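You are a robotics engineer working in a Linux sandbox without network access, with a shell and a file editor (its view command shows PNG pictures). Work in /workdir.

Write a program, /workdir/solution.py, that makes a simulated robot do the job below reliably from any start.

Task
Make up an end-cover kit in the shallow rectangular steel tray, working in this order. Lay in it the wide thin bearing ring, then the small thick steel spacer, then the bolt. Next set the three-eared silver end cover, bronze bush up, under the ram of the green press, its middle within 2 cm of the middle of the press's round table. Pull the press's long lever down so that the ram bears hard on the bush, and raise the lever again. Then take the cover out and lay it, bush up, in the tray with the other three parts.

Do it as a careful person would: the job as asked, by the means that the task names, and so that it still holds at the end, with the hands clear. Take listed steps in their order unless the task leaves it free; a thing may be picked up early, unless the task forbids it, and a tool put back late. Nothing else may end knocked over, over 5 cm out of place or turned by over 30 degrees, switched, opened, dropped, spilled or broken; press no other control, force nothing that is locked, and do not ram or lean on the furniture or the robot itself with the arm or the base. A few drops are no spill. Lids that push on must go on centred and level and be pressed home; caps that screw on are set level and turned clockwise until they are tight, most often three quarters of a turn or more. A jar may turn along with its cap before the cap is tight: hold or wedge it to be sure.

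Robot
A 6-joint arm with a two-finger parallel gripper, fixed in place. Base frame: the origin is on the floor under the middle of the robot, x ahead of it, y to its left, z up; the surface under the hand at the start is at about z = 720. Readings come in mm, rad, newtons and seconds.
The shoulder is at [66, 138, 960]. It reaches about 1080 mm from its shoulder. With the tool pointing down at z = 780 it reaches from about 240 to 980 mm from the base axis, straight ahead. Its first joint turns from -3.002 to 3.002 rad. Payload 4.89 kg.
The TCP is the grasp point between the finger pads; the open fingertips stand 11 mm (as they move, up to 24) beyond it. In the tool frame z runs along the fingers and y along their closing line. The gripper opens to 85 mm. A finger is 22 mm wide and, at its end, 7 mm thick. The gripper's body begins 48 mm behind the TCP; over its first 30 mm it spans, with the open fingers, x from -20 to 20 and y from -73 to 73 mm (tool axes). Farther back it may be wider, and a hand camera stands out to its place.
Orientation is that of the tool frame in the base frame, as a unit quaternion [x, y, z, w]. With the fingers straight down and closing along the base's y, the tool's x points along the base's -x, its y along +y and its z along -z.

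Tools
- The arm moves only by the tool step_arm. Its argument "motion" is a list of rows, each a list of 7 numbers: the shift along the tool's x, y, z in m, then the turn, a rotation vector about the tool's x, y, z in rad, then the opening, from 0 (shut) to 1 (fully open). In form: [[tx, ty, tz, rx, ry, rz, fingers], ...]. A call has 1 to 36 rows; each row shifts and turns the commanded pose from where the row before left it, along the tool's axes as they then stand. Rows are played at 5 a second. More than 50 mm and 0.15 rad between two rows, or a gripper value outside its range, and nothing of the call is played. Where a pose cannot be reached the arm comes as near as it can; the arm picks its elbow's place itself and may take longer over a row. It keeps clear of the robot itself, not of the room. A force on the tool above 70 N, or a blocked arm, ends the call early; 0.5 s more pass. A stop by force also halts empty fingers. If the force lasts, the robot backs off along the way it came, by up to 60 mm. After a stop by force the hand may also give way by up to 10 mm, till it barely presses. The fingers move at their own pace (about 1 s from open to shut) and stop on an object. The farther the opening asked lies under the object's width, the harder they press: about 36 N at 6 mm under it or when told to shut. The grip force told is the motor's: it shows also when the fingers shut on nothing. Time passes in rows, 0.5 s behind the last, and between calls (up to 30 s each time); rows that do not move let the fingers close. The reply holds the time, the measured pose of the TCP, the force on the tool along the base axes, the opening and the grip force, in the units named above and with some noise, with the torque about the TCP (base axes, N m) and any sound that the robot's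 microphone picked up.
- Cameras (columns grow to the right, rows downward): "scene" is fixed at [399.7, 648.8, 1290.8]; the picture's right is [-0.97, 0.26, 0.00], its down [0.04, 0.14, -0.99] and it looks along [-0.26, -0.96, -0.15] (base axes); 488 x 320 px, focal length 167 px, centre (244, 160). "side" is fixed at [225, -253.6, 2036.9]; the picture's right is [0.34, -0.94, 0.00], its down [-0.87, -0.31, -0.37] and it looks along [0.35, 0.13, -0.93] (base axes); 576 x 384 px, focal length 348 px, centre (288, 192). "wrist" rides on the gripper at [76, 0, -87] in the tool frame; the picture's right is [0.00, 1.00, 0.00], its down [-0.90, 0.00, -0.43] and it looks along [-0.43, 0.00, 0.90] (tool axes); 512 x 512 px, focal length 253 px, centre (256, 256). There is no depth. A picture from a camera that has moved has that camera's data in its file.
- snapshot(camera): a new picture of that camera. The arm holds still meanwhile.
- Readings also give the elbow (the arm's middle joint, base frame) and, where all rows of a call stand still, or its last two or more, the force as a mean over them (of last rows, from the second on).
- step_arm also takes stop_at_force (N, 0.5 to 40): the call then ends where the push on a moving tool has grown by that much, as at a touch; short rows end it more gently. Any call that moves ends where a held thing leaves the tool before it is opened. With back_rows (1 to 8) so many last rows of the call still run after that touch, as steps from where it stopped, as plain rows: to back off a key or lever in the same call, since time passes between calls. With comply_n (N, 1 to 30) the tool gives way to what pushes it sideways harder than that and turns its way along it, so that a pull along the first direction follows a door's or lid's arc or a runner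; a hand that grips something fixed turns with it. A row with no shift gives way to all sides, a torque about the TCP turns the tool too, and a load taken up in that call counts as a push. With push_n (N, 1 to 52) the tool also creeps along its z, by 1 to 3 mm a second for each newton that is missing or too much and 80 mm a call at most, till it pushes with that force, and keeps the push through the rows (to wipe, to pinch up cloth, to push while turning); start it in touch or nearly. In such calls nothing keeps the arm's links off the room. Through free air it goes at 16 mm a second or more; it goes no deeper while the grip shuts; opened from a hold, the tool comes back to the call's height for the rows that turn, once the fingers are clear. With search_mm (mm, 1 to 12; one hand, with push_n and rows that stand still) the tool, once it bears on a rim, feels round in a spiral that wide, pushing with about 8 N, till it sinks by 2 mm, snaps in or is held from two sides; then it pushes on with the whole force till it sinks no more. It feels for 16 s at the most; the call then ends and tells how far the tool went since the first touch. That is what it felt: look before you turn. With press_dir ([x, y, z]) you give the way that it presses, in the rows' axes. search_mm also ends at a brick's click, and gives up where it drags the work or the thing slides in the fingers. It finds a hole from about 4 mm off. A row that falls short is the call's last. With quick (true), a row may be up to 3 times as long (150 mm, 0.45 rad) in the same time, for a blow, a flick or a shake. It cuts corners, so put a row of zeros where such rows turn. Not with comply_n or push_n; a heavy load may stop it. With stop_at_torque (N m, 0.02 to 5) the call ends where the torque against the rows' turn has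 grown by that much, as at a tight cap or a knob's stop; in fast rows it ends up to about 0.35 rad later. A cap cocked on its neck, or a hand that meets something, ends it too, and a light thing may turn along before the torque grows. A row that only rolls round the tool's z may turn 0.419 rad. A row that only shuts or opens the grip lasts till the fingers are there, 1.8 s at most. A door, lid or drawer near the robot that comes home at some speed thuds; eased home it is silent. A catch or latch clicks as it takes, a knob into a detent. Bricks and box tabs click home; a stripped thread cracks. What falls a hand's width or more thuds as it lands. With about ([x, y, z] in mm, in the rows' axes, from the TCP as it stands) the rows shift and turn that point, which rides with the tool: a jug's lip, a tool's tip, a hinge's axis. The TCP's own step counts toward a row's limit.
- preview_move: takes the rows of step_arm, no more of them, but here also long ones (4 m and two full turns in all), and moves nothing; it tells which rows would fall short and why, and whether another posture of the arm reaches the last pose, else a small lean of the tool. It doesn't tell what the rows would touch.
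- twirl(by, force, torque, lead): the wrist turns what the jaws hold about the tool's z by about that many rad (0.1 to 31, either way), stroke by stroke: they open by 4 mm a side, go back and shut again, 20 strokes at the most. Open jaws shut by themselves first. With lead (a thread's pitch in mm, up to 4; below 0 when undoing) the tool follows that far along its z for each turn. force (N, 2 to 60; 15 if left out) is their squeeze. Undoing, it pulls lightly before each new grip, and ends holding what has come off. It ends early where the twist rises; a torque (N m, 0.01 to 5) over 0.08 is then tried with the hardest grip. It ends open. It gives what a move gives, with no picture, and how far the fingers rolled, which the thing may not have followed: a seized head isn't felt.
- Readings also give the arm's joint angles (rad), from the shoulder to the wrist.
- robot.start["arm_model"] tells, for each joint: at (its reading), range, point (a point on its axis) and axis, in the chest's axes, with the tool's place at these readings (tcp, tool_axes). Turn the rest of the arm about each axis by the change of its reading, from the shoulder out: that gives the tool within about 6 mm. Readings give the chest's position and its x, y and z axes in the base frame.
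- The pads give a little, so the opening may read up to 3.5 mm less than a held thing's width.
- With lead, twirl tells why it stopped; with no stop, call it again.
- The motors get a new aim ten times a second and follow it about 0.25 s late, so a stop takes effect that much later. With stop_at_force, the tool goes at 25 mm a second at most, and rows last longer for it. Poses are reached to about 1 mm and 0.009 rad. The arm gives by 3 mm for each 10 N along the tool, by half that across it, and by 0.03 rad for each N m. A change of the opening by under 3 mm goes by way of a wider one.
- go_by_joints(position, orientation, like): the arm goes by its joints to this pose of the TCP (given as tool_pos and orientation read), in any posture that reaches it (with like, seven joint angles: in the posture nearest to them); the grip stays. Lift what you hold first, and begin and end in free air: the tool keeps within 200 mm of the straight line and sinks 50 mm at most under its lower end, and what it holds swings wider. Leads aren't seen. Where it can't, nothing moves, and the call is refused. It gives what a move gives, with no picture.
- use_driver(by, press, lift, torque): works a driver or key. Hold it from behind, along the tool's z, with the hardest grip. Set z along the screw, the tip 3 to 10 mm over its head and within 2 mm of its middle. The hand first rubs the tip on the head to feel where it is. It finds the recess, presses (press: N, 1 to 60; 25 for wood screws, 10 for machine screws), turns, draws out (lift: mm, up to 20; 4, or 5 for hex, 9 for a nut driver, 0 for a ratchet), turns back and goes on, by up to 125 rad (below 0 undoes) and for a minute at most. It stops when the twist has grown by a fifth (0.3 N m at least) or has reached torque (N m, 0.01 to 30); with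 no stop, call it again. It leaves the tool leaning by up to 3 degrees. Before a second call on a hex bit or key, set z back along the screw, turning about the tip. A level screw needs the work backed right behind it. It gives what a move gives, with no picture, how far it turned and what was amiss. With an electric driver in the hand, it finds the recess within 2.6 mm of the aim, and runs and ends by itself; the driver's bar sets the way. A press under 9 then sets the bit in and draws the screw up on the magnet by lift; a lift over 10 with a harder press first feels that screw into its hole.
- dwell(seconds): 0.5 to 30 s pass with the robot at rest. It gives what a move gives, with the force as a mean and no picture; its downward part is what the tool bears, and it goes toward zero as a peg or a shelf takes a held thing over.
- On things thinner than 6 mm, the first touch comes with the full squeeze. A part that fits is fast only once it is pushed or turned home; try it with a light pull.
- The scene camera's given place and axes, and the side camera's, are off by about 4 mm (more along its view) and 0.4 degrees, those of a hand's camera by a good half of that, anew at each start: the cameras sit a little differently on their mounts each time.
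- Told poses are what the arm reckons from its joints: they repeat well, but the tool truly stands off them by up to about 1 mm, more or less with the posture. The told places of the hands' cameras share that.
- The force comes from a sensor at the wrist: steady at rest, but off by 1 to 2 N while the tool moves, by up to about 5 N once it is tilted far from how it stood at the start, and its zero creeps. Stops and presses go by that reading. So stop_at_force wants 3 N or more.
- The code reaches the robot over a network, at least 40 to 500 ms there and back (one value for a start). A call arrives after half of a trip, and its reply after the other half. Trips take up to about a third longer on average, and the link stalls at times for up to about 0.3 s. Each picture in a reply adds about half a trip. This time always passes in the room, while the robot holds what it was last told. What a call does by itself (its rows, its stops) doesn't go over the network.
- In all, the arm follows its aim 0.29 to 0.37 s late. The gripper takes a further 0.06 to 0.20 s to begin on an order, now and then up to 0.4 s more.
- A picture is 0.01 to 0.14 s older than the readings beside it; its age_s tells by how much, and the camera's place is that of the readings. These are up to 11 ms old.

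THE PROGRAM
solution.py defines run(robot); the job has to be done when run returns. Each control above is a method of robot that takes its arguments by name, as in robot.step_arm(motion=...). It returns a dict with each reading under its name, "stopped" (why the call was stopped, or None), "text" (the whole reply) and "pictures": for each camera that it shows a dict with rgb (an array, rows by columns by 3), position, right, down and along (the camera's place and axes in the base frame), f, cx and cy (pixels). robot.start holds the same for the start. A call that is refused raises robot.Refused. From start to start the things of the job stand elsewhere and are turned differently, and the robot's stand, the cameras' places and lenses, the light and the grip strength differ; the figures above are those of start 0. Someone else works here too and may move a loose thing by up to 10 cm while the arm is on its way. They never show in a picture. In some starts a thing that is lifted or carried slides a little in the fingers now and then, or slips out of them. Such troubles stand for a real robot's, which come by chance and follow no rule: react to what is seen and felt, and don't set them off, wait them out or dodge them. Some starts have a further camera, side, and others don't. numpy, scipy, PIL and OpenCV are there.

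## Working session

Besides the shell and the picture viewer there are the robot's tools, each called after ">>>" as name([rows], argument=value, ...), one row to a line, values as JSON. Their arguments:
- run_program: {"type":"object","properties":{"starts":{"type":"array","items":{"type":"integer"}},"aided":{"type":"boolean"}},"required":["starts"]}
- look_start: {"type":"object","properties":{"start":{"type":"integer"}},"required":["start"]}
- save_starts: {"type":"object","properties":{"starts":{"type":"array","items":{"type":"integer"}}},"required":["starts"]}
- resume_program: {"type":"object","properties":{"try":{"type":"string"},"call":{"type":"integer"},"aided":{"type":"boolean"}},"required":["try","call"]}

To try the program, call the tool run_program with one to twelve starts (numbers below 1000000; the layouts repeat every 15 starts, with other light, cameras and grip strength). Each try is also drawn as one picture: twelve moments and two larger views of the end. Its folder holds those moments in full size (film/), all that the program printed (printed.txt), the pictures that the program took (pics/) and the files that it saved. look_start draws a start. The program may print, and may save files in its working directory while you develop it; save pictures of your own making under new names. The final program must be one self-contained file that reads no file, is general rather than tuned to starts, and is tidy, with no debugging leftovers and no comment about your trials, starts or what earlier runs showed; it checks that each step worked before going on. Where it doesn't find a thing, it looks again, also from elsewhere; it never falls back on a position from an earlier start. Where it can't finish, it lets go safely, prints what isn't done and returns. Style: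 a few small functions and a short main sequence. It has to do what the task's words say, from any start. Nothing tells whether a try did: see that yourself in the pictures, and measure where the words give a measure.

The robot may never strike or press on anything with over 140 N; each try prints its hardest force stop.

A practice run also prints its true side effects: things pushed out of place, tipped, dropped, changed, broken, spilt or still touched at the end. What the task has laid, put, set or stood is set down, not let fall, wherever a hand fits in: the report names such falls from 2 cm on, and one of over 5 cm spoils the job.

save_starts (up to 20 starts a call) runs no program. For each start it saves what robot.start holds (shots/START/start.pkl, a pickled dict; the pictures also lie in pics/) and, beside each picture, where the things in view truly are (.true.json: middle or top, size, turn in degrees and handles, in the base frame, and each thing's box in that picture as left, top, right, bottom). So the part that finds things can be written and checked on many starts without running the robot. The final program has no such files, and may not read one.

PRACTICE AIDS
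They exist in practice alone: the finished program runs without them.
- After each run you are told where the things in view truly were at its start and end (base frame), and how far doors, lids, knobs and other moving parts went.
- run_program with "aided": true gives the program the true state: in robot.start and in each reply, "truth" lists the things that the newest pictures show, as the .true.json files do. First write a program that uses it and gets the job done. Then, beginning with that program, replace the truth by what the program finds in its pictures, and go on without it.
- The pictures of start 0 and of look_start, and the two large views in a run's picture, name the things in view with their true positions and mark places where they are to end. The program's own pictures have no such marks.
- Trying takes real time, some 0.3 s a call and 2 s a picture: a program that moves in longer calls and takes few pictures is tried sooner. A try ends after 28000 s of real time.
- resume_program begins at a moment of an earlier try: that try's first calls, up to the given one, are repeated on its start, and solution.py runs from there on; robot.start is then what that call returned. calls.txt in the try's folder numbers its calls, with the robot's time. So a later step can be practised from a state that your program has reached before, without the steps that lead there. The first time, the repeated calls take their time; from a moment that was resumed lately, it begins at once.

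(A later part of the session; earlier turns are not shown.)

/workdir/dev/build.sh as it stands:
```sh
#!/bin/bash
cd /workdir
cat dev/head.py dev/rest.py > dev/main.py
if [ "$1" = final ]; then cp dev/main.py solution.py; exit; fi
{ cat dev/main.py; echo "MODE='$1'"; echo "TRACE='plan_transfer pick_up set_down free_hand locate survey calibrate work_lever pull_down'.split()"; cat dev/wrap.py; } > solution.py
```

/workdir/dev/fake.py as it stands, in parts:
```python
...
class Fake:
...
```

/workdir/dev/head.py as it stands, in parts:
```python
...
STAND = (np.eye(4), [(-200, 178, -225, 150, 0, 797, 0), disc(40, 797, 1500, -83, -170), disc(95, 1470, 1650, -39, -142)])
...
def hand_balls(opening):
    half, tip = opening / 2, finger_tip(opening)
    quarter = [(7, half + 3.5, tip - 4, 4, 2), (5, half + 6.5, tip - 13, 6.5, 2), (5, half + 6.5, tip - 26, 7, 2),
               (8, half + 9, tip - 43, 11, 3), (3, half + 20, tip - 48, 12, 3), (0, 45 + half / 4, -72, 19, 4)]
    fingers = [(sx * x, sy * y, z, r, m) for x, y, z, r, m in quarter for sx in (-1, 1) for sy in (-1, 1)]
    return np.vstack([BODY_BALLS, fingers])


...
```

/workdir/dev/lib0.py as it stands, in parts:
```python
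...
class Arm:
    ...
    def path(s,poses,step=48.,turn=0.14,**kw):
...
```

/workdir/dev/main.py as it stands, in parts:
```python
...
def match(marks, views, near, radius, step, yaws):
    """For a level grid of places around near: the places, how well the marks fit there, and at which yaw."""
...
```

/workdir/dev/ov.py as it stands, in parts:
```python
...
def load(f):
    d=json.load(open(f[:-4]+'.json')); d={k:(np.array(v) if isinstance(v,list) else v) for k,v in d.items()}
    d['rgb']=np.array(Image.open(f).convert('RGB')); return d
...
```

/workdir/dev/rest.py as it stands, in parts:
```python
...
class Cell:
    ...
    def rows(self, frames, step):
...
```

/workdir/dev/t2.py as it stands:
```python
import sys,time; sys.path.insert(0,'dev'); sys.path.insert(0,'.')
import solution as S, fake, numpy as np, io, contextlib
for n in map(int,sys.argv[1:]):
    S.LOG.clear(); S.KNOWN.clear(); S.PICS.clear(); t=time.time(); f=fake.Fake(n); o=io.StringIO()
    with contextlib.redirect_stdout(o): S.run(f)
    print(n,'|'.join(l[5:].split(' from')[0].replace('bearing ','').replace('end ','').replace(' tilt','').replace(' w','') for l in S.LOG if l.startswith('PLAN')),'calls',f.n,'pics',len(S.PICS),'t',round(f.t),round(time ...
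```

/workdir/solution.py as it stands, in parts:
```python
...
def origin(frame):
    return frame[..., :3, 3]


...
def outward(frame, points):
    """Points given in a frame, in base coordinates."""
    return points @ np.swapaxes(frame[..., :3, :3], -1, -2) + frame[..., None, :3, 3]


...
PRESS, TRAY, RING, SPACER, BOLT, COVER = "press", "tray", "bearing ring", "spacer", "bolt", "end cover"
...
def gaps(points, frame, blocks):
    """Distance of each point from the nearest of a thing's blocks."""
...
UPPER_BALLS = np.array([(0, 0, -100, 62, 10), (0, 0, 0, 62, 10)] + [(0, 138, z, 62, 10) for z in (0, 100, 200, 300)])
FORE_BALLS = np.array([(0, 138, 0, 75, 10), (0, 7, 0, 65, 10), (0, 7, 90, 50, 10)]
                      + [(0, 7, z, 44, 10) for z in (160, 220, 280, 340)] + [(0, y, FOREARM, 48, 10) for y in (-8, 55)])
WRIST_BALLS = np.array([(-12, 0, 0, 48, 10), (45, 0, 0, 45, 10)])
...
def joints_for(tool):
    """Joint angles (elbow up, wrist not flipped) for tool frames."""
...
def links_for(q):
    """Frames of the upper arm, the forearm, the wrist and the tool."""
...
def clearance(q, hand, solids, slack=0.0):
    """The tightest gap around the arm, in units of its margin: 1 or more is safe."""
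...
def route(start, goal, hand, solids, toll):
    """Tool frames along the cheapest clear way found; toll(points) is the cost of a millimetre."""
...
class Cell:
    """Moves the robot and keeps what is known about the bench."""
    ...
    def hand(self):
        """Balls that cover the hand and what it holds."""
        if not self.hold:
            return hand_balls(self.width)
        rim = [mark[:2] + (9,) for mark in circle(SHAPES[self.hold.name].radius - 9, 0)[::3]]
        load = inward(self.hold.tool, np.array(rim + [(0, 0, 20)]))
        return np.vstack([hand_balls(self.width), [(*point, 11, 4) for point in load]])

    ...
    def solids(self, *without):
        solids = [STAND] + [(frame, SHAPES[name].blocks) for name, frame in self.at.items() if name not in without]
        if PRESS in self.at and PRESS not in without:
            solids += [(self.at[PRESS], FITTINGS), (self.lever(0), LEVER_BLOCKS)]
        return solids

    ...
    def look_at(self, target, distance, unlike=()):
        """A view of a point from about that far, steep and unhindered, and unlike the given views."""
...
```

```bash
cd /workdir; export OMP_NUM_THREADS=1 OPENBLAS_NUM_THREADS=1; sed -i '/#DEV/d' dev/rest.py; dev/build.sh truth; python3 dev/t2.py 3 8 11; dev/build.sh vision; for s in 0 2 8 10 11 12; do echo == $s; grep -E "^(SPOT|CAL|!)" runs/008_start$s/log.txt | awk '{print}' | sed -e 's/ at \[[^]]*\] -\?[0-9]*//' -e 's/SPOT //' -e 's/ tilt 0//' -e 's/bearing //' | tr -s ' ' | cut -c1-90 | head -0; done; cat > dev/sl.py <<'E'
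import sys,re,glob,numpy as np
for d in sorted(sum((glob.glob('runs/'+g) for g in sys.argv[1:]),[])):
    L=open(d+'/log.txt').read().split('\n'); out={}; cal=''; bad=[]
    for l in L:
        m=re.match(r'SPOT (.*) v=(\[.*?\]) r=(\d+) fit=(\S+) at .*?\] \S+ (?:err \[(.*)\] (\S+) tilt)?',l)
        if m and m[3] in('130','30'):
            e=np.array(m[5].split(),float) if m[5] else np.zeros(3)
            out.setdefault(m[1].split()[-1],[]).append((float(m[4]),np.hypot(*e[:2]),abs(float(m[6] or 0)),m[3]))
        if l.startswith('CAL'): cal=l
        if l.startswith('!'): bad.append(l[3:])
    print(d[5:],cal,' | '.join(f"{k} n{len(v)} f{min(x[0] for x in v):.2f} e{max(x[1] for x in v[(1 if k=='press' else 0):]):.1f}"+(f"/{max(x[2] for x in v[1:]):.1f}" if k in('press','tray','bolt') else '') for k,v in out.items()),bad)
E
python3 dev/sl.py '008_*'
```

```text
3 ring 68 30|spacer 42 10|bolt 10 0|cover 53 50|cover 53 50 calls 135 pics 46 t 253 10 zmax [81, 97, 85, 102] The kit is made up. 
8 ring 68 0|spacer 42 0|bolt 10 10|cover 53 50|cover 53 50 calls 135 pics 46 t 261 7 zmax [77, 83, 86, 90] The kit is made up. 
11 ring 68 0|spacer 42 0|bolt 10 0|cover 53 50|cover 53 50 calls 136 pics 46 t 240 16 zmax [86, 85, 85, 128] The kit is made up. 
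== 0
== 2
== 8
== 10
== 11
== 12
008_start0 CAL [-1.  -4.2  0. ] press n4 f0.43 e2.0/0.3 | cover n8 f0.52 e4.0 | tray n13 f0.59 e2.9/1.1 | bolt n5 f0.35 e5.6/2.9 | spacer n5 f0.62 e1.5 | ring n5 f0.74 e1.6 []
008_start10 CAL [-0.4 -2.2  0. ] press n4 f0.51 e1.6/0.4 | cover n6 f0.37 e3.0 | tray n12 f0.48 e1.3/0.5 | bolt n5 f0.39 e3.0/4.6 | spacer n5 f0.59 e2.1 | ring n5 f0.68 e0.9 []
008_start11 CAL [ 0.6 -0.2  0. ] press n4 f0.51 e0.9/0.9 | cover n4 f0.52 e1.6 | tray n7 f0.61 e2.3/0.5 | bolt n4 f0.37 e3.1/7.8 | spacer n4 f0.70 e0.9 | ring n4 f0.64 e1.2 ['work_lever the lever did not come up with the hand']
008_start12 CAL [-0.3  1.2  0. ] press n4 f0.48 e3.1/0.4 | cover n4 f0.50 e2.3 | tray n7 f0.57 e2.2/0.9 | bolt n4 f0.38 e2.0/4.7 | spacer n4 f0.60 e1.2 | ring n4 f0.61 e2.0 ['work_lever the lever did not come up with the hand']
008_start2 CAL [-0.4 -2.2  0. ] press n4 f0.51 e3.9/0.2 | cover n4 f0.58 e2.0 | tray n7 f0.67 e1.1/0.2 | bolt n4 f0.43 e5.2/3.8 | spacer n4 f0.60 e2.6 | ring n4 f0.55 e2.1 ['work_lever the lever did not come up with the hand']
008_start8 CAL [-2.8  1.   0. ] press n4 f0.52 e2.1/0.0 | cover n4 f0.50 e2.5 | tray n7 f0.66 e1.5/0.4 | bolt n4 f0.35 e4.0/2.7 | spacer n4 f0.59 e2.0 | ring n4 f0.41 e2.5 ['work_lever the lever did not come up with the hand']
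```

>>> run_program(starts=[2,3,8,11,12,13], aided=true)

```text
start 2: the program ran to its end; ended at 449 s after 201 calls; force stops 0; side effects: none; picture: runs/009_start2/film.png
truly, at the start (base frame, mm): bearing outer ring middle [623.0, -275.0, 728.0], turned -47.0 degrees; steel drip tray middle [911.0, -150.0, 732.0], turned -98.0 degrees; steel spacer middle [571.0, -494.0, 729.0], turned -112.0 degrees; bolt middle [530.0, -31.0, 729.0], turned 1.0 degrees; bearing end cover middle [510.0, -142.0, 730.0], turned -96.0 degrees; arbor press table top [780.0, -350.0, 760.0], turned -90.0 degrees; press lever middle [883.0, -409.0, 1086.0], turned to -0.0 degrees (shut 0.0, open 118.0); steel drip tray top [911.0, -150.0, 723.0], turned -98.0 degrees
truly, at the end (base frame, mm): bearing outer ring middle [864.0, -113.0, 732.0], turned -54.0 degrees; steel drip tray middle [911.0, -150.0, 732.0], turned -98.0 degrees; steel spacer middle [853.0, -184.0, 733.0], turned -120.0 degrees; bolt middle [964.0, -109.0, 733.0], turned -24.0 degrees; bearing end cover middle [937.0, -175.0, 734.0], turned -106.0 degrees; arbor press table top [780.0, -350.0, 760.0], turned -90.0 degrees; press lever middle [883.0, -409.0, 1086.0], turned to -0.0 degrees (shut 0.0, open 118.0); steel drip tray top [911.0, -150.0, 723.0], turned -98.0 degrees; bronze bush middle [937.0, -175.0, 734.0], slid to 10.7 (shut 0.0, open 11.0); red degreaser wick tin middle [919.0, 20.0, 744.0], turned -90.0 degrees; gauge lifting lever middle [695.0, -24.0, 858.0], turned to -0.0 degrees (shut 0.0, open 60.0); press ram middle [780.0, -350.0, 926.0], slid to 0.0 (shut 0.0, open 45.0); gauge plunger middle [690.0, 20.0, 801.0], slid to -0.0 (shut 0.0, open 37.0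)
truly, parts that move: press lever turns from 0 (shut) to 118 (open) degrees: -0 at the start, -0 to 109.5 on the way, -0 at the end; press ram slides from 0 (shut) to 45 (open) mm: 0 at the start, 0 to 38.2 on the way, 0 at the end; heater switch turns from 0 (shut) to 90 (open) degrees: 0 at the start, 0 to 0 on the way, 0 at the end; safety gear drawer slides from 0 (shut) to 360 (open) mm: 0 at the start, 0 to 0 on the way, 0 at the end; gauge lifting lever turns from 0 (shut) to 60 (open) degrees: -0 at the start, -0 to -0 on the way, -0 at the end; bronze bush slides from 0 (shut) to 11 (open) mm: 0 at the start, 0 to 10.7 on the way, 10.7 at the end; gauge plunger slides from 0 (shut) to 37 (open) mm: -0 at the start, -0 to -0 on the way, -0 at the end; black clamp lever turns from 0 (shut) to 90 (open) degrees: 0 at the start, 0 to 0 on the way, 0 at the end
The kit is made up.

start 3: the program ran to its end; ended at 50 s after 22 calls; force stops 0; side effects: none; picture: runs/009_start3/film.png
truly, at the start (base frame, mm): bearing outer ring middle [518.0, -534.0, 728.0], turned -127.0 degrees; steel drip tray middle [659.0, -687.0, 732.0], turned -135.0 degrees; steel spacer middle [214.0, -633.0, 729.0], turned 95.0 degrees; bolt middle [319.0, -323.0, 729.0], turned -145.0 degrees; bearing end cover middle [439.0, -354.0, 730.0], turned -127.0 degrees; arbor press table top [446.0, -728.0, 760.0], turned -135.0 degrees; press lever middle [477.0, -842.0, 1086.0], turned to -0.0 degrees (shut 0.0, open 118.0); steel drip tray top [659.0, -687.0, 723.0], turned -135.0 degrees
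truly, at the end (base frame, mm): bearing outer ring middle [518.0, -534.0, 728.0], turned -127.0 degrees; steel drip tray middle [659.0, -687.0, 732.0], turned -135.0 degrees; steel spacer middle [214.0, -633.0, 729.0], turned 95.0 degrees; bolt middle [319.0, -323.0, 729.0], turned -145.0 degrees; bearing end cover middle [439.0, -354.0, 730.0], turned -127.0 degrees; arbor press table top [446.0, -728.0, 760.0], turned -135.0 degrees; press lever middle [477.0, -842.0, 1086.0], turned to -0.0 degrees (shut 0.0, open 118.0); steel drip tray top [659.0, -687.0, 723.0], turned -135.0 degrees; bronze bush middle [439.0, -354.0, 741.0], slid to 0.0 (shut 0.0, open 11.0); gauge plunger middle [644.0, -403.0, 801.0], slid to -0.0 (shut 0.0, open 37.0); gauge lifting lever middle [616.0, -438.0, 858.0], turned to -0.0 degrees (shut 0.0, open 60.0); bolts drawer middle [506.0, -181.0, 597.0], slid to 0.0 (shut 0.0, open 360.0); red degreaser wick tin middle [786.0, -546.0, 744.0], turned -135.0 degrees; press ram middle [446.0, -728.0, 926.0], slid to 0.0 (shut 0.0, open 45.0)
truly, parts that move: press lever turns from 0 (shut) to 118 (open) degrees: -0 at the start, -0 to -0 on the way, -0 at the end; press ram slides from 0 (shut) to 45 (open) mm: 0 at the start, 0 to 0 on the way, 0 at the end; heater switch turns from 0 (shut) to 90 (open) degrees: 0 at the start, 0 to 0 on the way, 0 at the end; gauge lifting lever turns from 0 (shut) to 60 (open) degrees: -0 at the start, -0 to -0 on the way, -0 at the end; bronze bush slides from 0 (shut) to 11 (open) mm: 0 at the start, 0 to 0 on the way, 0 at the end; gauge plunger slides from 0 (shut) to 37 (open) mm: -0 at the start, -0 to -0 on the way, -0 at the end; bolts drawer slides from 0 (shut) to 360 (open) mm: 0 at the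 start, 0 to 0 on the way, 0 at the end; gauge power key slides from 0 (shut) to 2 (open) mm: -0 at the start, -0 to -0 on the way, -0 at the end
Stopped, as the arm was stopped on its way. Not done: find the things; lay the ring in the tray; lay the spacer in the tray; lay the bolt in the tray; press the cover's bush and raise the lever; lay the cover in the tray; see that the kit is complete.

start 8: the program ran to its end; ended at 510 s after 213 calls; force stops 0; side effects: none; picture: runs/009_start8/film.png
truly, at the start (base frame, mm): bearing outer ring middle [492.0, -439.0, 728.0], turned 54.0 degrees; steel drip tray middle [962.0, -246.0, 732.0], turned 48.0 degrees; steel spacer middle [377.0, -326.0, 729.0], turned 163.0 degrees; bolt middle [606.0, -278.0, 729.0], turned -125.0 degrees; bearing end cover middle [473.0, -119.0, 730.0], turned 1.0 degrees; arbor press table top [780.0, -450.0, 760.0], turned -90.0 degrees; press lever middle [883.0, -509.0, 1086.0], turned to -0.0 degrees (shut 0.0, open 118.0); steel drip tray top [962.0, -246.0, 723.0], turned 48.0 degrees
truly, at the end (base frame, mm): bearing outer ring middle [904.0, -236.0, 732.0], turned 117.0 degrees; steel drip tray middle [962.0, -246.0, 732.0], turned 48.0 degrees; steel spacer middle [950.0, -185.0, 733.0], turned 136.0 degrees; bolt middle [973.0, -320.0, 733.0], turned 152.0 degrees; bearing end cover middle [1008.0, -258.0, 734.0], turned 40.0 degrees; arbor press table top [780.0, -450.0, 760.0], turned -90.0 degrees; press lever middle [883.0, -509.0, 1086.0], turned to -0.0 degrees (shut 0.0, open 118.0); steel drip tray top [962.0, -246.0, 723.0], turned 48.0 degrees; bronze bush middle [1008.0, -258.0, 734.0], slid to 10.7 (shut 0.0, open 11.0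); press ram middle [780.0, -450.0, 926.0], slid to 0.0 (shut 0.0, open 45.0); gauge lifting lever middle [695.0, -124.0, 858.0], turned to -0.0 degrees (shut 0.0, open 60.0); red degreaser wick tin middle [950.0, -31.0, 744.0], turned -90.0 degrees; gauge plunger middle [690.0, -80.0, 801.0], slid to -0.0 (shut 0.0, open 37.0)
truly, parts that move: press lever turns from 0 (shut) to 118 (open) degrees: -0 at the start, -0 to 109.5 on the way, -0 at the end; press ram slides from 0 (shut) to 45 (open) mm: 0 at the start, 0 to 38.2 on the way, 0 at the end; heater switch turns from 0 (shut) to 90 (open) degrees: 0 at the start, 0 to 0 on the way, 0 at the end; safety gear drawer slides from 0 (shut) to 360 (open) mm: 0 at the start, 0 to 0 on the way, 0 at the end; gauge lifting lever turns from 0 (shut) to 60 (open) degrees: -0 at the start, -0 to -0 on the way, -0 at the end; gauge plunger slides from 0 (shut) to 37 (open) mm: -0 at the start, -0 to -0 on the way, -0 at the end; bronze bush slides from 0 (shut) to 11 (open) mm: 0 at the start, 0 to 10.7 on the way, 10.7 at the end; black clamp lever turns from 0 (shut) to 90 (open) degrees: 0 at the start, 0 to 0 on the way, 0 at the end
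Trying again: the end cover is no longer where it was.
The kit is made up.

start 11: the program ran to its end; ended at 409 s after 185 calls; force stops 0; side effects: none; picture: runs/009_start11/film.png
truly, at the start (base frame, mm): bearing outer ring middle [523.0, -120.0, 728.0], turned -49.0 degrees; steel drip tray middle [523.0, 345.0, 732.0], turned 135.0 degrees; steel spacer middle [554.0, 65.0, 729.0], turned 151.0 degrees; bolt middle [282.0, 250.0, 729.0], turned 163.0 degrees; bearing end cover middle [469.0, 130.0, 730.0], turned 41.0 degrees; arbor press table top [693.0, 269.0, 760.0], turned -45.0 degrees; press lever middle [807.0, 300.0, 1086.0], turned to -0.0 degrees (shut 0.0, open 118.0); steel drip tray top [523.0, 345.0, 723.0], turned 135.0 degrees
truly, at the end (base frame, mm): bearing outer ring middle [510.0, 289.0, 732.0], turned -18.0 degrees; steel drip tray middle [523.0, 345.0, 732.0], turned 135.0 degrees; steel spacer middle [455.0, 332.0, 733.0], turned 166.0 degrees; bolt middle [598.0, 352.0, 733.0], turned -121.0 degrees; bearing end cover middle [536.0, 388.0, 734.0], turned -52.0 degrees; arbor press table top [693.0, 269.0, 760.0], turned -45.0 degrees; press lever middle [807.0, 300.0, 1086.0], turned to -0.0 degrees (shut 0.0, open 118.0); steel drip tray top [523.0, 345.0, 723.0], turned 135.0 degrees; bronze bush middle [536.0, 388.0, 734.0], slid to 10.7 (shut 0.0, open 11.0); press ram middle [693.0, 269.0, 926.0], slid to 0.0 (shut 0.0, open 45.0); gauge lifting lever middle [402.0, 439.0, 858.0], turned to -0.0 degrees (shut 0.0, open 60.0); red degreaser wick tin middle [490.0, 590.0, 744.0], turned -45.0 degrees; safety gear drawer middle [499.0, -24.0, 597.0], slid to 0.0 (shut 0.0, open 360.0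)
truly, parts that move: press lever turns from 0 (shut) to 118 (open) degrees: -0 at the start, -0 to 109.5 on the way, -0 at the end; press ram slides from 0 (shut) to 45 (open) mm: 0 at the start, 0 to 38.2 on the way, 0 at the end; heater switch turns from 0 (shut) to 90 (open) degrees: 0 at the start, 0 to 0 on the way, 0 at the end; bronze bush slides from 0 (shut) to 11 (open) mm: 0 at the start, 0 to 10.7 on the way, 10.7 at the end; gauge lifting lever turns from 0 (shut) to 60 (open) degrees: -0 at the start, -0 to -0 on the way, -0 at the end; gauge plunger slides from 0 (shut) to 37 (open) mm: -0 at the start, -0 to -0 on the way, -0 at the end; bolts drawer slides from 0 (shut) to 360 (open) mm: 0 at the start, 0 to 0 on the way, 0 at the end; black clamp lever turns from 0 (shut) to 90 (open) degrees: 0 at the start, 0 to 0 on the way, 0 at the end
The kit is made up.

start 12: the program ran to its end; ended at 474 s after 204 calls; force stops 0; side effects: none; picture: runs/009_start12/film.png
truly, at the start (base frame, mm): bearing outer ring middle [429.0, -73.0, 728.0], turned -133.0 degrees; steel drip tray middle [886.0, -123.0, 732.0], turned -109.0 degrees; steel spacer middle [409.0, -329.0, 729.0], turned 124.0 degrees; bolt middle [527.0, -263.0, 729.0], turned 86.0 degrees; bearing end cover middle [460.0, 152.0, 730.0], turned 1.0 degrees; arbor press table top [730.0, -300.0, 760.0], turned -90.0 degrees; press lever middle [833.0, -359.0, 1086.0], turned to -0.0 degrees (shut 0.0, open 118.0); steel drip tray top [886.0, -123.0, 723.0], turned -109.0 degrees
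truly, at the end (base frame, mm): bearing outer ring middle [849.0, -79.0, 732.0], turned -77.0 degrees; steel drip tray middle [886.0, -123.0, 732.0], turned -109.0 degrees; steel spacer middle [832.0, -146.0, 733.0], turned 121.0 degrees; bolt middle [930.0, -84.0, 733.0], turned 176.0 degrees; bearing end cover middle [912.0, -151.0, 734.0], turned -175.0 degrees; arbor press table top [730.0, -300.0, 760.0], turned -90.0 degrees; press lever middle [833.0, -359.0, 1086.0], turned to -0.0 degrees (shut 0.0, open 118.0); steel drip tray top [886.0, -123.0, 723.0], turned -109.0 degrees; bronze bush middle [912.0, -151.0, 734.0], slid to 10.7 (shut 0.0, open 11.0); red degreaser wick tin middle [900.0, 141.0, 744.0], turned -90.0 degrees; press ram middle [730.0, -300.0, 926.0], slid to 0.0 (shut 0.0, open 45.0); gauge lifting lever middle [645.0, 26.0, 858.0], turned to -0.0 degrees (shut 0.0, open 60.0); gauge plunger middle [640.0, 70.0, 801.0], slid to -0.0 (shut 0.0, open 37.0)
truly, parts that move: press lever turns from 0 (shut) to 118 (open) degrees: -0 at the start, -0 to 109.5 on the way, -0 at the end; press ram slides from 0 (shut) to 45 (open) mm: 0 at the start, 0 to 38.2 on the way, 0 at the end; heater switch turns from 0 (shut) to 90 (open) degrees: 0 at the start, 0 to 0 on the way, 0 at the end; safety gear drawer slides from 0 (shut) to 360 (open) mm: 0 at the start, 0 to 0 on the way, 0 at the end; gauge lifting lever turns from 0 (shut) to 60 (open) degrees: -0 at the start, -0 to -0 on the way, -0 at the end; gauge plunger slides from 0 (shut) to 37 (open) mm: -0 at the start, -0 to -0 on the way, -0 at the end; bronze bush slides from 0 (shut) to 11 (open) mm: 0 at the start, 0 to 10.7 on the way, 10.7 at the end; gauge power key slides from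 0 (shut) to 2 (open) mm: -0 at the start, -0 to -0 on the way, -0 at the end
The kit is made up.

start 13: the program ran to its end; ended at 474 s after 198 calls; force stops 0; side effects: none; picture: runs/009_start13/film.png
truly, at the start (base frame, mm): bearing outer ring middle [460.0, -470.0, 728.0], turned 129.0 degrees; steel drip tray middle [909.0, -151.0, 732.0], turned -94.0 degrees; steel spacer middle [466.0, -100.0, 729.0], turned -159.0 degrees; bolt middle [310.0, -156.0, 729.0], turned 54.0 degrees; bearing end cover middle [492.0, 8.0, 730.0], turned -98.0 degrees; arbor press table top [780.0, -350.0, 760.0], turned -90.0 degrees; press lever middle [883.0, -409.0, 1086.0], turned to -0.0 degrees (shut 0.0, open 118.0); steel drip tray top [909.0, -151.0, 723.0], turned -94.0 degrees
truly, at the end (base frame, mm): bearing outer ring middle [863.0, -117.0, 732.0], turned 138.0 degrees; steel drip tray middle [909.0, -151.0, 732.0], turned -94.0 degrees; steel spacer middle [855.0, -190.0, 733.0], turned 167.0 degrees; bolt middle [940.0, -103.0, 733.0], turned -171.0 degrees; bearing end cover middle [943.0, -174.0, 734.0], turned -102.0 degrees; arbor press table top [780.0, -350.0, 760.0], turned -90.0 degrees; press lever middle [883.0, -409.0, 1086.0], turned to -0.0 degrees (shut 0.0, open 118.0); steel drip tray top [909.0, -151.0, 723.0], turned -94.0 degrees; bronze bush middle [943.0, -174.0, 734.0], slid to 10.7 (shut 0.0, open 11.0); red degreaser wick tin middle [854.0, 20.0, 744.0], turned -90.0 degrees; gauge lifting lever middle [695.0, -24.0, 858.0], turned to -0.0 degrees (shut 0.0, open 60.0); press ram middle [780.0, -350.0, 926.0], slid to 0.0 (shut 0.0, open 45.0)
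truly, parts that move: press lever turns from 0 (shut) to 118 (open) degrees: -0 at the start, -0 to 109.4 on the way, -0 at the end; press ram slides from 0 (shut) to 45 (open) mm: 0 at the start, 0 to 38.2 on the way, 0 at the end; heater switch turns from 0 (shut) to 90 (open) degrees: 0 at the start, 0 to 0 on the way, 0 at the end; safety gear drawer slides from 0 (shut) to 360 (open) mm: 0 at the start, 0 to 0 on the way, 0 at the end; gauge lifting lever turns from 0 (shut) to 60 (open) degrees: -0 at the start, -0 to -0 on the way, -0 at the end; bronze bush slides from 0 (shut) to 11 (open) mm: 0 at the start, 0 to 10.7 on the way, 10.7 at the end; gauge plunger slides from 0 (shut) to 37 (open) mm: -0 at the start, -0 to -0 on the way, -0 at the end; black clamp lever turns from 0 (shut) to 90 (open) degrees: 0 at the start, 0 to 0 on the way, 0 at the end
The kit is made up.
```

```bash
cd /workdir; python3 dev/sl.py '009_*'; cut -c1-420 runs/009_start3/log.txt; grep "pull_down" -A32 runs/009_start11/log.txt | cut -c1-120 | sed -n '2,3p;6,8p;18,32p'
```

```text
009_start11 CAL [ 0.6 -0.2  0. ] press n4 f0.50 e0.9/0.9 | cover n6 f0.38 e1.2 | tray n12 f0.57 e1.9/0.5 | bolt n5 f0.36 e2.4/3.2 | spacer n5 f0.70 e1.5 | ring n5 f0.64 e0.8 []
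009_start12 CAL [-0.2  1.1  0. ] press n4 f0.48 e3.1/0.1 | cover n10 f0.31 e3.6 | tray n13 f0.56 e2.0/1.0 | bolt n5 f0.40 e2.4/6.0 | spacer n5 f0.66 e1.5 | ring n5 f0.58 e1.6 []
009_start13 CAL [-1.   1.6  0. ] press n4 f0.45 e3.3/0.0 | cover n8 f0.37 e2.6 | tray n13 f0.55 e1.8/1.0 | bolt n5 f0.35 e3.5/8.2 | spacer n5 f0.58 e1.5 | ring n5 f0.64 e2.1 []
009_start2 CAL [-0.6 -2.3  0. ] press n4 f0.50 e3.9/0.1 | cover n8 f0.57 e2.4 | tray n13 f0.65 e1.8/0.3 | bolt n5 f0.36 e5.2/4.0 | spacer n5 f0.62 e3.0 | ring n5 f0.54 e1.8 []
> locate press
SPOT press v=[0] r=1200 fit=0.53 at [ 446.3 -722.9  720. ] -45 err [0.3 5.1 0. ] 0.2 tilt None (12.7s)
  t=10.6 p=[409.6, -633.6, 1342.7] e=[0.1 0.3 0.3] F=[-1.1, 0.9, 0.6] w=85.3 g=0.0
SPOT press v=[1] r=130 fit=0.43 at [ 443.4 -722.9  720. ] -42 err [-2.6  5.1  0. ] 3.3 tilt None (0.3s)
> survey 0
  t=15.3 p=[158.2, -711.7, 1011.0] e=[ 0.2 -0.5  0.5] F=[-0.9, 0.3, -0.3] w=85.3 g=0.1
  t=18.9 p=[357.5, -488.2, 1011.3] e=[-0.2 -0.8  0.8] F=[-0.8, -0.2, 0.1] w=85.3 g=0.1
  t=22.6 p=[571.2, -248.7, 1010.0] e=[-0.5 -0.6 -0.5] F=[-0.6, -0.2, -0.6] w=85.3 g=0.1
  t=26.4 p=[660.2, -562.9, 1010.5] e=[-0.8 -1.  -0. ] F=[-0.3, 0.3, -0.6] w=85.3 g=0.0
> calibrate
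> locate end cover
SPOT end cover v=[2, 3, 4, 5] r=560 fit=0.62 at [ 439.1 -351.1  720. ] 0 err [0.1 2.9 0. ] 0.0 tilt 0 (2.3s)
  t=32.0 p=[485.6, -361.5, 863.9] e=[-0.5 -0.4  0.5] F=[-0.7, -0.3, -0.1] w=85.3 g=0.0
SPOT end cover v=[6] r=130 fit=0.64 at [ 438.1 -352.1  720. ] 0 err [-0.9  1.9  0. ] 0.0 tilt 0 (0.0s)
  t=33.2 p=[484.0, -358.9, 842.8] e=[-0.4 -0.4 -0.1] F=[-0.6, 0.3, -0.3] w=85.3 g=0.0
SPOT end cover v=[7] r=15 fit=0.67 at [ 438.1 -352.1  720. ] 0 err [-0.9  1.9  0. ] 0.0 tilt 0 (0.0s)
  t=37.1 p=[452.2, -308.7, 843.3] e=[-0.3 -1.1  0.4] F=[-0.5, 0.6, -0.1] w=85.3 g=0.0
SPOT end cover v=[8] r=15 fit=0.69 at [ 437.1 -353.6  720. ] 0 err [-1.9  0.4  0. ] 0.0 tilt 0 (0.0s)
  t=40.9 p=[421.2, -262.0, 804.8] e=[-0.9 -1.   0.2] F=[-0.7, -0.1, 0.6] w=85.3 g=0.1
SPOT end cover v=[9] r=15 fit=0.64 at [ 437.1 -354.6  720. ] 0 err [-1.9 -0.6  0. ] 0.0 tilt 0 (0.0s)
  t=44.7 p=[474.7, -291.7, 828.1] e=[ 0.3 -0.1 -0.1] F=[-1.2, 0.8, -0.7] w=85.3 g=0.1
SPOT end cover v=[10] r=15 fit=0.65 at [ 437.1 -354.6  720. ] 0 err [-1.9 -0.6  0. ] 0.0 tilt 0 (0.0s)
CAL [-1.5  0.3  0. ]
> locate press
  t=47.8 p=[509.7, -328.1, 1051.7] e=[ -2.8   2.5 -18.8] F=[-2.1, 0.3, 0.0] w=85.3 g=0.0 out of reach, approached as far as the arm can: row 10 (row 10: the arm would meet the robot's body; short by 20.0 mm and 0.07 rad)
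  t=50.4 p=[474.4, -291.5, 828.1] e=[-0.   0.1 -0.1] F=[-1.2, 0.4, 0.1] w=85.3 g=0.0
!  locate the arm was stopped on its way
  t=290.4 p=[612.1, 83.3, 1139.5] e=[ 1.3 -0.6  0.5] F=[-1.2, 1.4, 5.3] w=85.2 g=0.4
  t=291.9 p=[604.8, 76.3, 1127.4] e=[ 1.7 -0.6  0.6] F=[-0.9, 1.7, 4.9] w=85.2 g=0.2
  t=296.5 p=[584.6, 59.3, 1090.1] e=[1.9 0.4 2.7] F=[3.3, 5.1, 12.1] w=85.6 g=0.1
  t=298.0 p=[580.5, 56.5, 1080.7] e=[3.6 2.6 7.3] F=[11.9, 14.4, 26.5] w=85.6 g=0.6
  t=299.1 p=[577.6, 54.3, 1073.7] e=[3.7 3.  8.3] F=[12.0, 12.8, 27.6] w=85.6 g=0.9
  t=310.3 p=[555.0, 36.9, 993.9] e=[ 1.1  1.6 10. ] F=[4.0, 11.8, 31.8] w=85.6 g=1.2
  t=311.5 p=[553.7, 35.7, 985.3] e=[0.9 1.1 9.6] F=[4.2, 10.9, 31.9] w=85.6 g=0.7
  t=312.8 p=[552.3, 35.2, 976.7] e=[0.4 1.1 9.3] F=[1.5, 8.5, 31.5] w=85.6 g=0.7
  t=313.9 p=[551.3, 34.3, 968.4] e=[0.1 0.6 9.8] F=[3.1, 8.0, 33.2] w=85.6 g=0.7
  t=315.0 p=[550.7, 33.8, 960.7] e=[ 0.1  0.4 10.2] F=[2.0, 5.9, 33.8] w=85.6 g=0.6
  t=316.2 p=[550.3, 33.5, 952.2] e=[0.1 0.1 9.7] F=[2.3, 6.2, 33.6] w=85.6 g=0.6
  t=317.3 p=[549.8, 33.5, 944.5] e=[-0.2  0.  10.1] F=[0.1, 4.5, 34.3] w=85.6 g=0.4
  t=318.4 p=[550.0, 32.8, 936.2] e=[ 0.1 -0.9  9.8] F=[0.9, 4.2, 34.8] w=85.6 g=0.9
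  t=319.5 p=[550.1, 33.4, 933.6] e=[ 0.1 -0.6 14.9] F=[4.6, 1.8, 53.4] w=85.6 g=0.9
  t=321.3 p=[547.3, 31.5, 966.0] e=[ 0.7 -2.5  0.6] F=[0.2, -1.0, 5.3] w=85.2 g=0.1
  t=323.0 p=[547.4, 31.8, 966.1] e=[ 0.8 -2.2  0.7] F=[-1.1, -2.3, 6.2] w=34.8 g=1.5
  t=331.1 p=[840.2, 337.3, 1217.8] e=[-0.   0.7 -1.9] F=[-0.5, 1.1, 2.3] w=34.8 g=0.8
  t=333.2 p=[850.1, 344.8, 1212.7] e=[-6.9 -9.   4.4] F=[1.1, -2.8, 3.9] w=34.8 g=0.8 stopped in row 8: the force on the
  t=334.2 p=[846.1, 344.3, 1215.9] e=[-0.9  0.7  0.5] F=[-2.0, -1.2, 3.1] w=34.4 g=0.1
  t=335.5 p=[845.9, 342.4, 1216.9] e=[-1.1 -1.2  1.5] F=[-2.7, -5.6, 4.1] w=27.6 g=33.0Traceback (most recent call last):
  File "/workdir/dev/sl.py", line 11, in <module>
    print(d[5:],cal,' | '.join(f"{k} n{len(v)} f{min(x[0] for x in v):.2f} e{max(x[1] for x in v[(1 if k=='press' else 0):]):.1f}"+(f"/{max(x[2] for x in v[1:]):.1f}" if k in('press','tray','bolt') else '') for k,v in out.items()),bad)
                    ~~~~~~~~~~^^^^^^^^^^^^^^^^^^^^^^^^^^^^^^^^^^^^^^^^^^^^^^^^^^^^^^^^^^^^^^^^^^^^^^^^^^^^^^^^^^^^^^^^^^^^^^^^^^^^^^^^^^^^^^^^^^^^^^^^^^^^^^^^^^^^^^^^^^^^^^^^^^^^^^^^^^^^^^^^^^^^^^^^^^^^^^^^^^^^^^^^^^^^^^^^^^^^^^^^
  File "/workdir/dev/sl.py", line 11, in <genexpr>
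    print(d[5:],cal,' | '.join(f"{k} n{len(v)} f{min(x[0] for x in v):.2f} e{max(x[1] for x in v[(1 if k=='press' else 0):]):.1f}"+(f"/{max(x[2] for x in v[1:]):.1f}" if k in('press','tray','bolt') else '') for k,v in out.items()),bad)
                                                                             ~~~^^^^^^^^^^^^^^^^^^^^^^^^^^^^^^^^^^^^^^^^^^^^
ValueError: max() iterable argument is empty
```

```bash
cd /workdir; tail -5 runs/009_start3/calls.txt | cut -c1-300; ls runs/009_start3 runs/009_start3/film; cat > /tmp/q.py <<'E'
import sys,pickle; sys.path.insert(0,'.')
import solution as S, numpy as np
from solution import *
P,C=pickle.load(open('runs/009_start3/rec.pkl','rb'))
cell=Cell.__new__(Cell); cell.tool=P[-1]['tool']; cell.at=C[-1]['at']; cell.hold=None; cell.reading=dict(gripper_width=85)
def tr(goal):
    fr=route(cell.tool,goal,cell.hand(),cell.solids(),cell.toll)
    np.set_printoptions(precision=2)
    for f in fr:
        q=joints_for(f); L=links_for(q); print(origin(f),q,round(float(clearance(q,cell.hand(),cell.solids())),1),'elbow',origin(L[1]),'wrist',origin(L[2]))
cell.travel=tr; cell.snapshot=lambda:None
cell.look_at(origin(cell.at[PRESS])+(0,0,15),170+1.3*190)
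E
python3 /tmp/q.py
```

```text
18 41.0 s snapshot
19 44.7 s step_arm
20 44.8 s snapshot
21 47.8 s step_arm
22 50.4 s step_arm
runs/009_start3:
calls.txt
film
film.png
log.txt
pics
printed.txt
rec.pkl
solution.py

runs/009_start3/film:
00_0s.png
01_11s.png
02_11s.png
03_19s.png
04_26s.png
05_32s.png
06_32s.png
07_37s.png
08_45s.png
09_50s.png
10_50s.png
11_50s.png
[ 478.07 -295.18  849.63] [-0.58  0.41  2.07  2.49  2.24 -2.55] 2.6 elbow [ 202.67  -94.15 1349.11] wrist [ 476.74 -114.46 1039.12]
[ 482.28 -299.53  876.55] [-0.57  0.38  2.08  2.52  2.28 -2.51] 2.5 elbow [ 191.12  -84.17 1355.41] wrist [ 472.84 -105.79 1052.44]
[ 485.65 -303.01  898.08] [-0.56  0.35  2.08  2.56  2.32 -2.47] 2.5 elbow [ 182.66  -77.09 1359.54] wrist [ 470.33  -99.63 1062.29]
[ 489.84 -307.37  925.01] [-0.55  0.32  2.09  2.6   2.36 -2.43] 2.4 elbow [ 173.17  -69.37 1363.74] wrist [ 468.01  -92.92 1073.68]
[ 493.18 -310.86  946.56] [-0.54  0.3   2.09  2.63  2.39 -2.4 ] 2.3 elbow [ 166.54  -64.08 1366.41] wrist [ 466.9   -88.39 1082.14]
[ 497.36 -315.22  973.5 ] [-0.53  0.28  2.08  2.67  2.43 -2.36] 2.3 elbow [ 159.54  -58.58 1369.01] wrist [ 466.58  -83.77 1092.04]
[ 500.71 -318.68  995.05] [-0.52  0.26  2.07  2.71  2.47 -2.33] 2.2 elbow [ 155.03  -55.01 1370.57] wrist [ 467.25  -80.92 1099.51]
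[ 504.94 -322.93 1021.98] [-0.52  0.25  2.06  2.75  2.51 -2.29] 2.1 elbow [ 150.79  -51.56 1371.98] wrist [ 469.31  -78.36 1108.46]
[ 508.32 -326.33 1043.53] [-0.51  0.24  2.05  2.79  2.54 -2.26] 2.0 elbow [ 148.51  -49.57 1372.72] wrist [ 472.    -77.18 1115.41]
[ 512.55 -330.58 1070.46] [-0.5   0.24  2.02  2.84  2.58 -2.22] 1.4 elbow [ 147.03  -48.   1373.22] wrist [ 476.7   -76.79 1124.01]
```

```bash
cd /workdir; cat dev/head.py dev/rest.py > solution.py; cat >> solution.py <<'E'

def run(robot):
    import pickle,re
    cell=Cell(robot); rng=np.random.default_rng(1); q0=joints_for(cell.tool); out=[]
    hand=hand_balls(85.)
    lo=np.array([-1.6,-0.9,0.25,-1.05,0.35,-2.9]); hi=np.array([1.6,1.5,2.76,4.65,2.6,2.9])
    while len(out)<700:
        q=rng.uniform(lo,hi)
        if len(out)%2: q[4]=rng.uniform(2.1,2.6)
        T=links_for(q)[-1]
        if T[2,2]>0.3 or T[2,3]<740 or abs(joints_for(T)-q).max()>1e-3: continue
        path=np.linspace(q0,q,37)[1:]
        if clearance(path,hand,[STAND]).min()<1: continue
        fr=links_for(path)[-1]; rows=[]
        if abs(joints_for(fr)-path).max()>1e-3: continue
        for a,b in zip([cell.tool,*fr],fr):
            c=np.linalg.inv(a)@b; rows.append([*(origin(c)/1000).tolist(),*Rotation.from_matrix(c[:3,:3]).as_rotvec().tolist(),1.0])
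        try: t=robot.preview_move(motion=rows)['text']
        except robot.Refused as e: t='REF '+str(e)
        out.append((path,t))
    pickle.dump(out,open('prev.pkl','wb'))
E
```

```text
(no output)
```

>>> run_program(starts=[3], aided=true)

```text
start 3: the simulator could not run this start; take another
```

```bash
cd /workdir; export OMP_NUM_THREADS=1 OPENBLAS_NUM_THREADS=1; ls runs | tail -3; ls runs/010* ; cat > /tmp/q.py <<'E'
import sys,time,os; sys.path.insert(0,'dev'); sys.path.insert(0,'.')
import solution as S, fake
f=fake.Fake(3); f.preview_move=lambda motion: dict(text='')
os.chdir('/tmp'); t=time.time(); S.run(f); print(time.time()-t)
E
timeout 200 python3 /tmp/q.py
```

```text
009_start3
009_start8
010_start3
pics
printed.txt
solution.py
```

```bash
cd /workdir; export OMP_NUM_THREADS=1 OPENBLAS_NUM_THREADS=1; cat runs/010_start3/printed.txt | head; cat > /tmp/q.py <<'E'
import sys,time,os,collections; sys.path.insert(0,'dev'); sys.path.insert(0,'.')
import solution as S, fake
from solution import *
f=fake.Fake(3); cell=Cell(f); rng=np.random.default_rng(1); q0=joints_for(cell.tool); hand=hand_balls(85.)
print(q0, clearance(q0,hand,[STAND]))
lo=np.array([-1.6,-0.9,0.25,-1.05,0.35,-2.9]); hi=np.array([1.6,1.5,2.76,4.65,2.6,2.9]); c=collections.Counter()
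for i in range(2000):
    q=rng.uniform(lo,hi); T=links_for(q)[-1]
    if T[2,2]>0.3 or T[2,3]<740: c['pose']+=1; continue
    if abs(joints_for(T)-q).max()>1e-3: c['ik']+=1; last=(q,joints_for(T)); continue
    path=np.linspace(q0,q,37)[1:]
    if clearance(path,hand,[STAND]).min()<1: c['clear']+=1; continue
    if abs(joints_for(links_for(path)[-1])-path).max()>1e-3: c['ik2']+=1; continue
    c['ok']+=1
print(c,last)
E
timeout 100 python3 /tmp/q.py
```

```text
[-1.49712182 -0.10976197  0.90137968  0.78962314  1.57064911 -1.49712196] -2.137847137451172
Counter({'clear': 982, 'pose': 900, 'ik': 118}) (array([ 1.28357396, -0.37394411,  0.43757963,  0.01455969,  0.74390555,
       -1.98988359]), array([ 1.73032465, -0.48697276,  0.84484743,  0.7603682 ,  0.82580705,
       -1.36250782]))
```

```bash
cd /workdir; export OMP_NUM_THREADS=1 OPENBLAS_NUM_THREADS=1; cat > /tmp/q.py <<'E'
import sys,time,os,collections; sys.path.insert(0,'dev'); sys.path.insert(0,'.')
import solution as S, fake
from solution import *
for n in range(15):
    f=fake.Fake(n); cell=Cell(f); q0=joints_for(cell.tool); hand=hand_balls(85.)
    c=clearance(q0,hand,[STAND]); print(n,q0.round(2),round(float(c),1),f.start['elbow'], f.start['pictures']['scene']['position'], 'side' in f.start['pictures'] and f.start['pictures']['side']['position'])
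    if c<1:
        for nm,fr,b in zip('ufwt',links_for(q0),(UPPER_BALLS,FORE_BALLS,WRIST_BALLS,hand)):
            p=outward(fr,b[:,:3])
            for blk in STAND[1]:
                g=gaps(p,STAND[0],[blk])-b[:,3]
                if g.min()<10: print('   ',nm,blk,p[g.argmin()].round(),g.min())
E
timeout 100 python3 /tmp/q.py
```

```text
0 [-0.05 -0.17  0.94  0.77  1.57 -0.05] 3.0 [-10.0, 10.1, 1379.0] [ 399.7  648.8 1290.8] [ 225.  -253.6 2036.9]
1 [-0.69 -0.2   1.03  0.82  1.57 -0.69] 3.0 [-2.1, 60.8, 1376.0] [  51.  -649.6 1450.5] [ 145.3 -338.7 2090.2]
2 [-0.83 -0.14  1.06  0.92  1.57 -0.83] 3.0 [25.8, 47.9, 1381.0] [ 221.   499.4 1290.8] [ 833.  -430.  2054.1]
3 [-1.5  -0.11  0.9   0.79  1.57 -1.5 ] -2.1 [63.8, 47.2, 1382.0] [ 399.4  498.9 1290.9] [ 658.8 -282.6 2006.6]
    u (-200, 178, -225, 150, 0, 797, 0) [ 61. -11. 861.] 1.601806640625
    f (-39, -39, -142, -142, 1470, 1650, 95) [  78. -152. 1579.] -21.37847137451172
4 [-0.47 -0.25  1.15  0.9   1.57 -0.47] 3.0 [-31.9, 54.0, 1371.1] [ 220.6 -649.  1290.5] [ 613.9 -256.3 2087.9]
5 [-0.93 -0.2   1.03  0.83  1.57 -0.92] 3.0 [14.9, 71.2, 1377.1] [  50.9 -649.3 1450.4] [ 669.5 -118.1 2087.6]
6 [-1.34 -0.21  1.12  0.91  1.57 -1.33] -0.1 [47.0, 85.9, 1375.9] [ 400.4  648.9 1290.7] [ 753.  -488.7 2073.5]
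    u (-200, 178, -225, 150, 0, 797, 0) [ 65. -20. 862.] 3.1082763671875
    f (-39, -39, -142, -142, 1470, 1650, 95) [  98. -129. 1548.] -1.24267578125
7 [ 0.44 -0.21  1.12  0.91  1.57  0.44] 2.6 [-24.9, -32.0, 1374.9] [  49.8 -498.8 1450.7] [ 621.   719.5 2082. ]
8 [-1.57  0.33  0.46  0.79  1.57 -1.57] 0.1 [67.0, -136.0, 1363.0] [ 399.9  648.9 1450.5] [ 470.8 -207.2 2151. ]
    u (-200, 178, -225, 150, 0, 797, 0) [ 60.  32. 865.] 6.28497314453125
    f (-39, -39, -142, -142, 1470, 1650, 95) [  67. -200. 1426.] 0.9281730651855469
9 [-0.7  -0.25  1.14  0.89  1.57 -0.7 ] 3.0 [-15.1, 73.1, 1372.0] [  50.9 -649.4 1450.5] [ 466.8 -428.5 2042.8]
10 [-1.12 -0.22  1.13  0.9   1.57 -1.12] 1.9 [25.1, 88.2, 1374.0] [ 220.8 -649.1 1450.4] [ 389.2  -89.1 2058.8]
11 [ 0.87 -0.17  1.09  0.92  1.57  0.87] 2.7 [8.1, -51.0, 1379.1] [ 220.5 -649.  1450.5] [ 424.9   37.5 2102.5]
12 [-0.22 -0.25  1.15  0.9   1.57 -0.22] 3.0 [-41.9, 30.1, 1372.1] [  50.7 -499.3 1450.3] [ 512.9  294.1 2069.4]
13 [-1.41 -0.2   1.11  0.91  1.57 -1.41] -1.1 [53.9, 83.0, 1377.0] [  50.6 -649.  1450.5] [ 953.1 -392.3 2026.4]
    u (-200, 178, -225, 150, 0, 797, 0) [ 63. -19. 862.] 2.92926025390625
    f (-39, -39, -142, -142, 1470, 1650, 95) [  89. -135. 1548.] -11.141677856445312
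14 [-1.57 -0.08  0.84  0.76  1.57 -1.57] -3.1 [67.0, 34.9, 1384.2] [ 400.2  498.8 1290.7] [ 659.1  -29.9 2074. ]
    u (-200, 178, -225, 150, 0, 797, 0) [ 60.  -8. 860.] 1.33563232421875
    f (-39, -39, -142, -142, 1470, 1650, 95) [  67. -158. 1587.] -31.365074157714844
```

View /workdir/runs/009_start3/film.png

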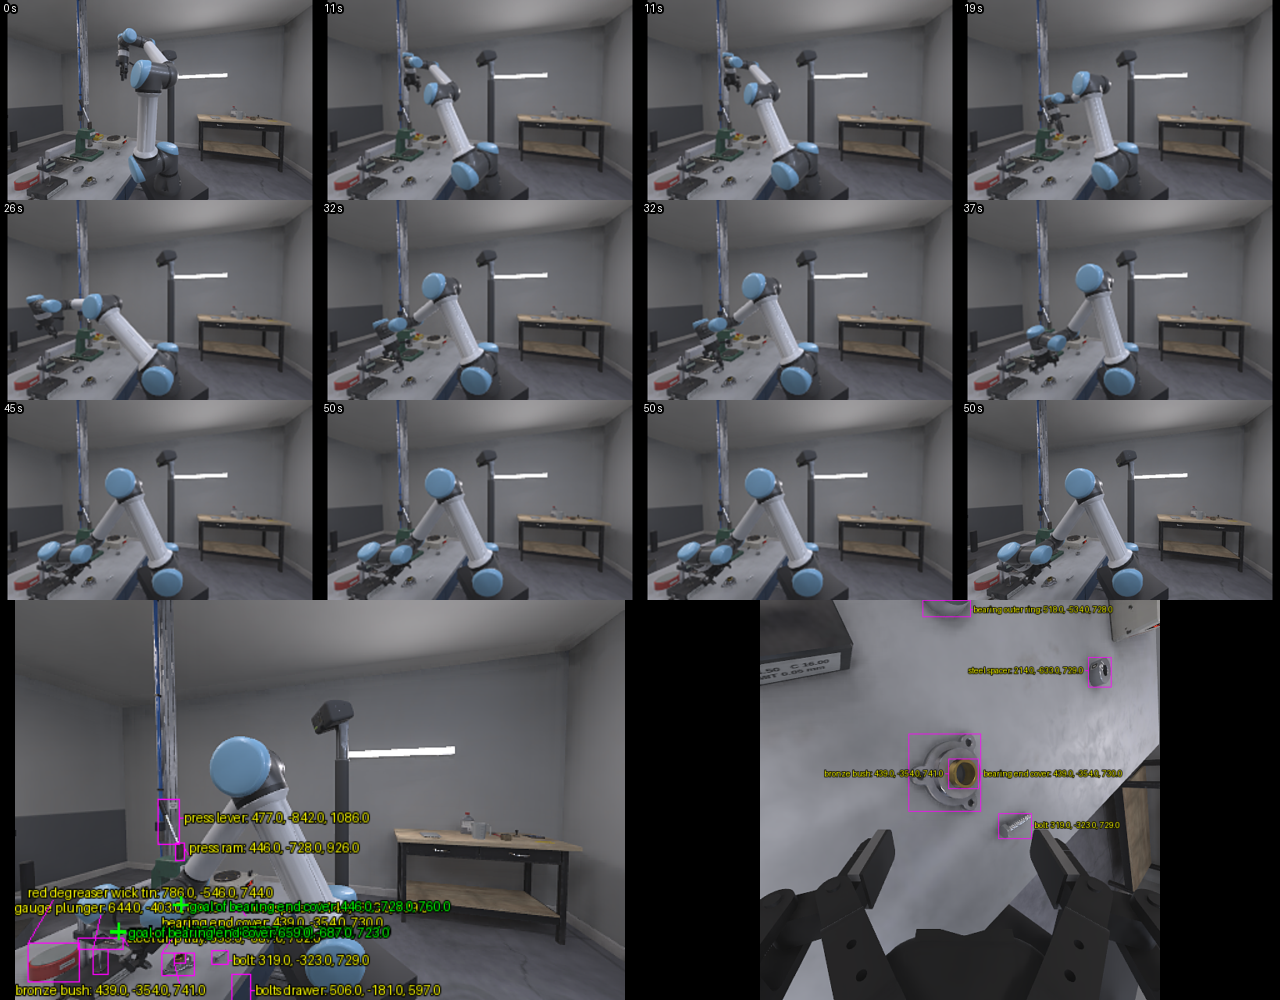

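```bash
cd /workdir; export OMP_NUM_THREADS=1 OPENBLAS_NUM_THREADS=1; cat dev/head.py dev/rest.py > solution.py; cat >> solution.py <<'E'

def run(robot):
    import pickle,time
    cell=Cell(robot); rng=np.random.default_rng(1); q0=joints_for(cell.tool); out=[]
    hand=hand_balls(85.); t0=time.monotonic()
    lo=np.array([-1.6,-0.9,0.25,-1.05,0.35,-2.9]); hi=np.array([1.6,1.5,2.76,4.65,2.6,2.9])
    for i in range(4000):
        if len(out)>=500 or time.monotonic()-t0>420: break
        q=rng.uniform(lo,hi)
        if len(out)%2: q[4]=rng.uniform(2.1,2.6)
        T=links_for(q)[-1]
        if T[2,2]>0.3 or T[2,3]<740 or abs(joints_for(T)-q).max()>1e-3: continue
        path=np.linspace(q0,q,37)[1:]
        if clearance(path,hand,[(np.eye(4),STAND[1][:2])]).min()<1: continue
        fr=links_for(path)[-1]; rows=[]
        if abs(joints_for(fr)-path).max()>1e-3: continue
        for a,b in zip([cell.tool,*fr],fr):
            c=np.linalg.inv(a)@b; rows.append([*(origin(c)/1000).tolist(),*Rotation.from_matrix(c[:3,:3]).as_rotvec().tolist(),1.0])
        try: t=robot.preview_move(motion=rows)['text']
        except robot.Refused as e: t='REF '+str(e)
        out.append((path,t))
        if len(out)%20==0: pickle.dump(out,open('prev.pkl','wb'))
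    print(len(out))
E
cat > /tmp/q.py <<'E'
import sys,time,os; sys.path.insert(0,'dev'); sys.path.insert(0,'.')
import solution as S, fake
f=fake.Fake(0); f.preview_move=lambda motion: dict(text='')
os.chdir('/tmp'); t=time.time(); S.run(f); print(time.time()-t)
E
timeout 100 python3 /tmp/q.py
```

```text
500
2.063364028930664
```

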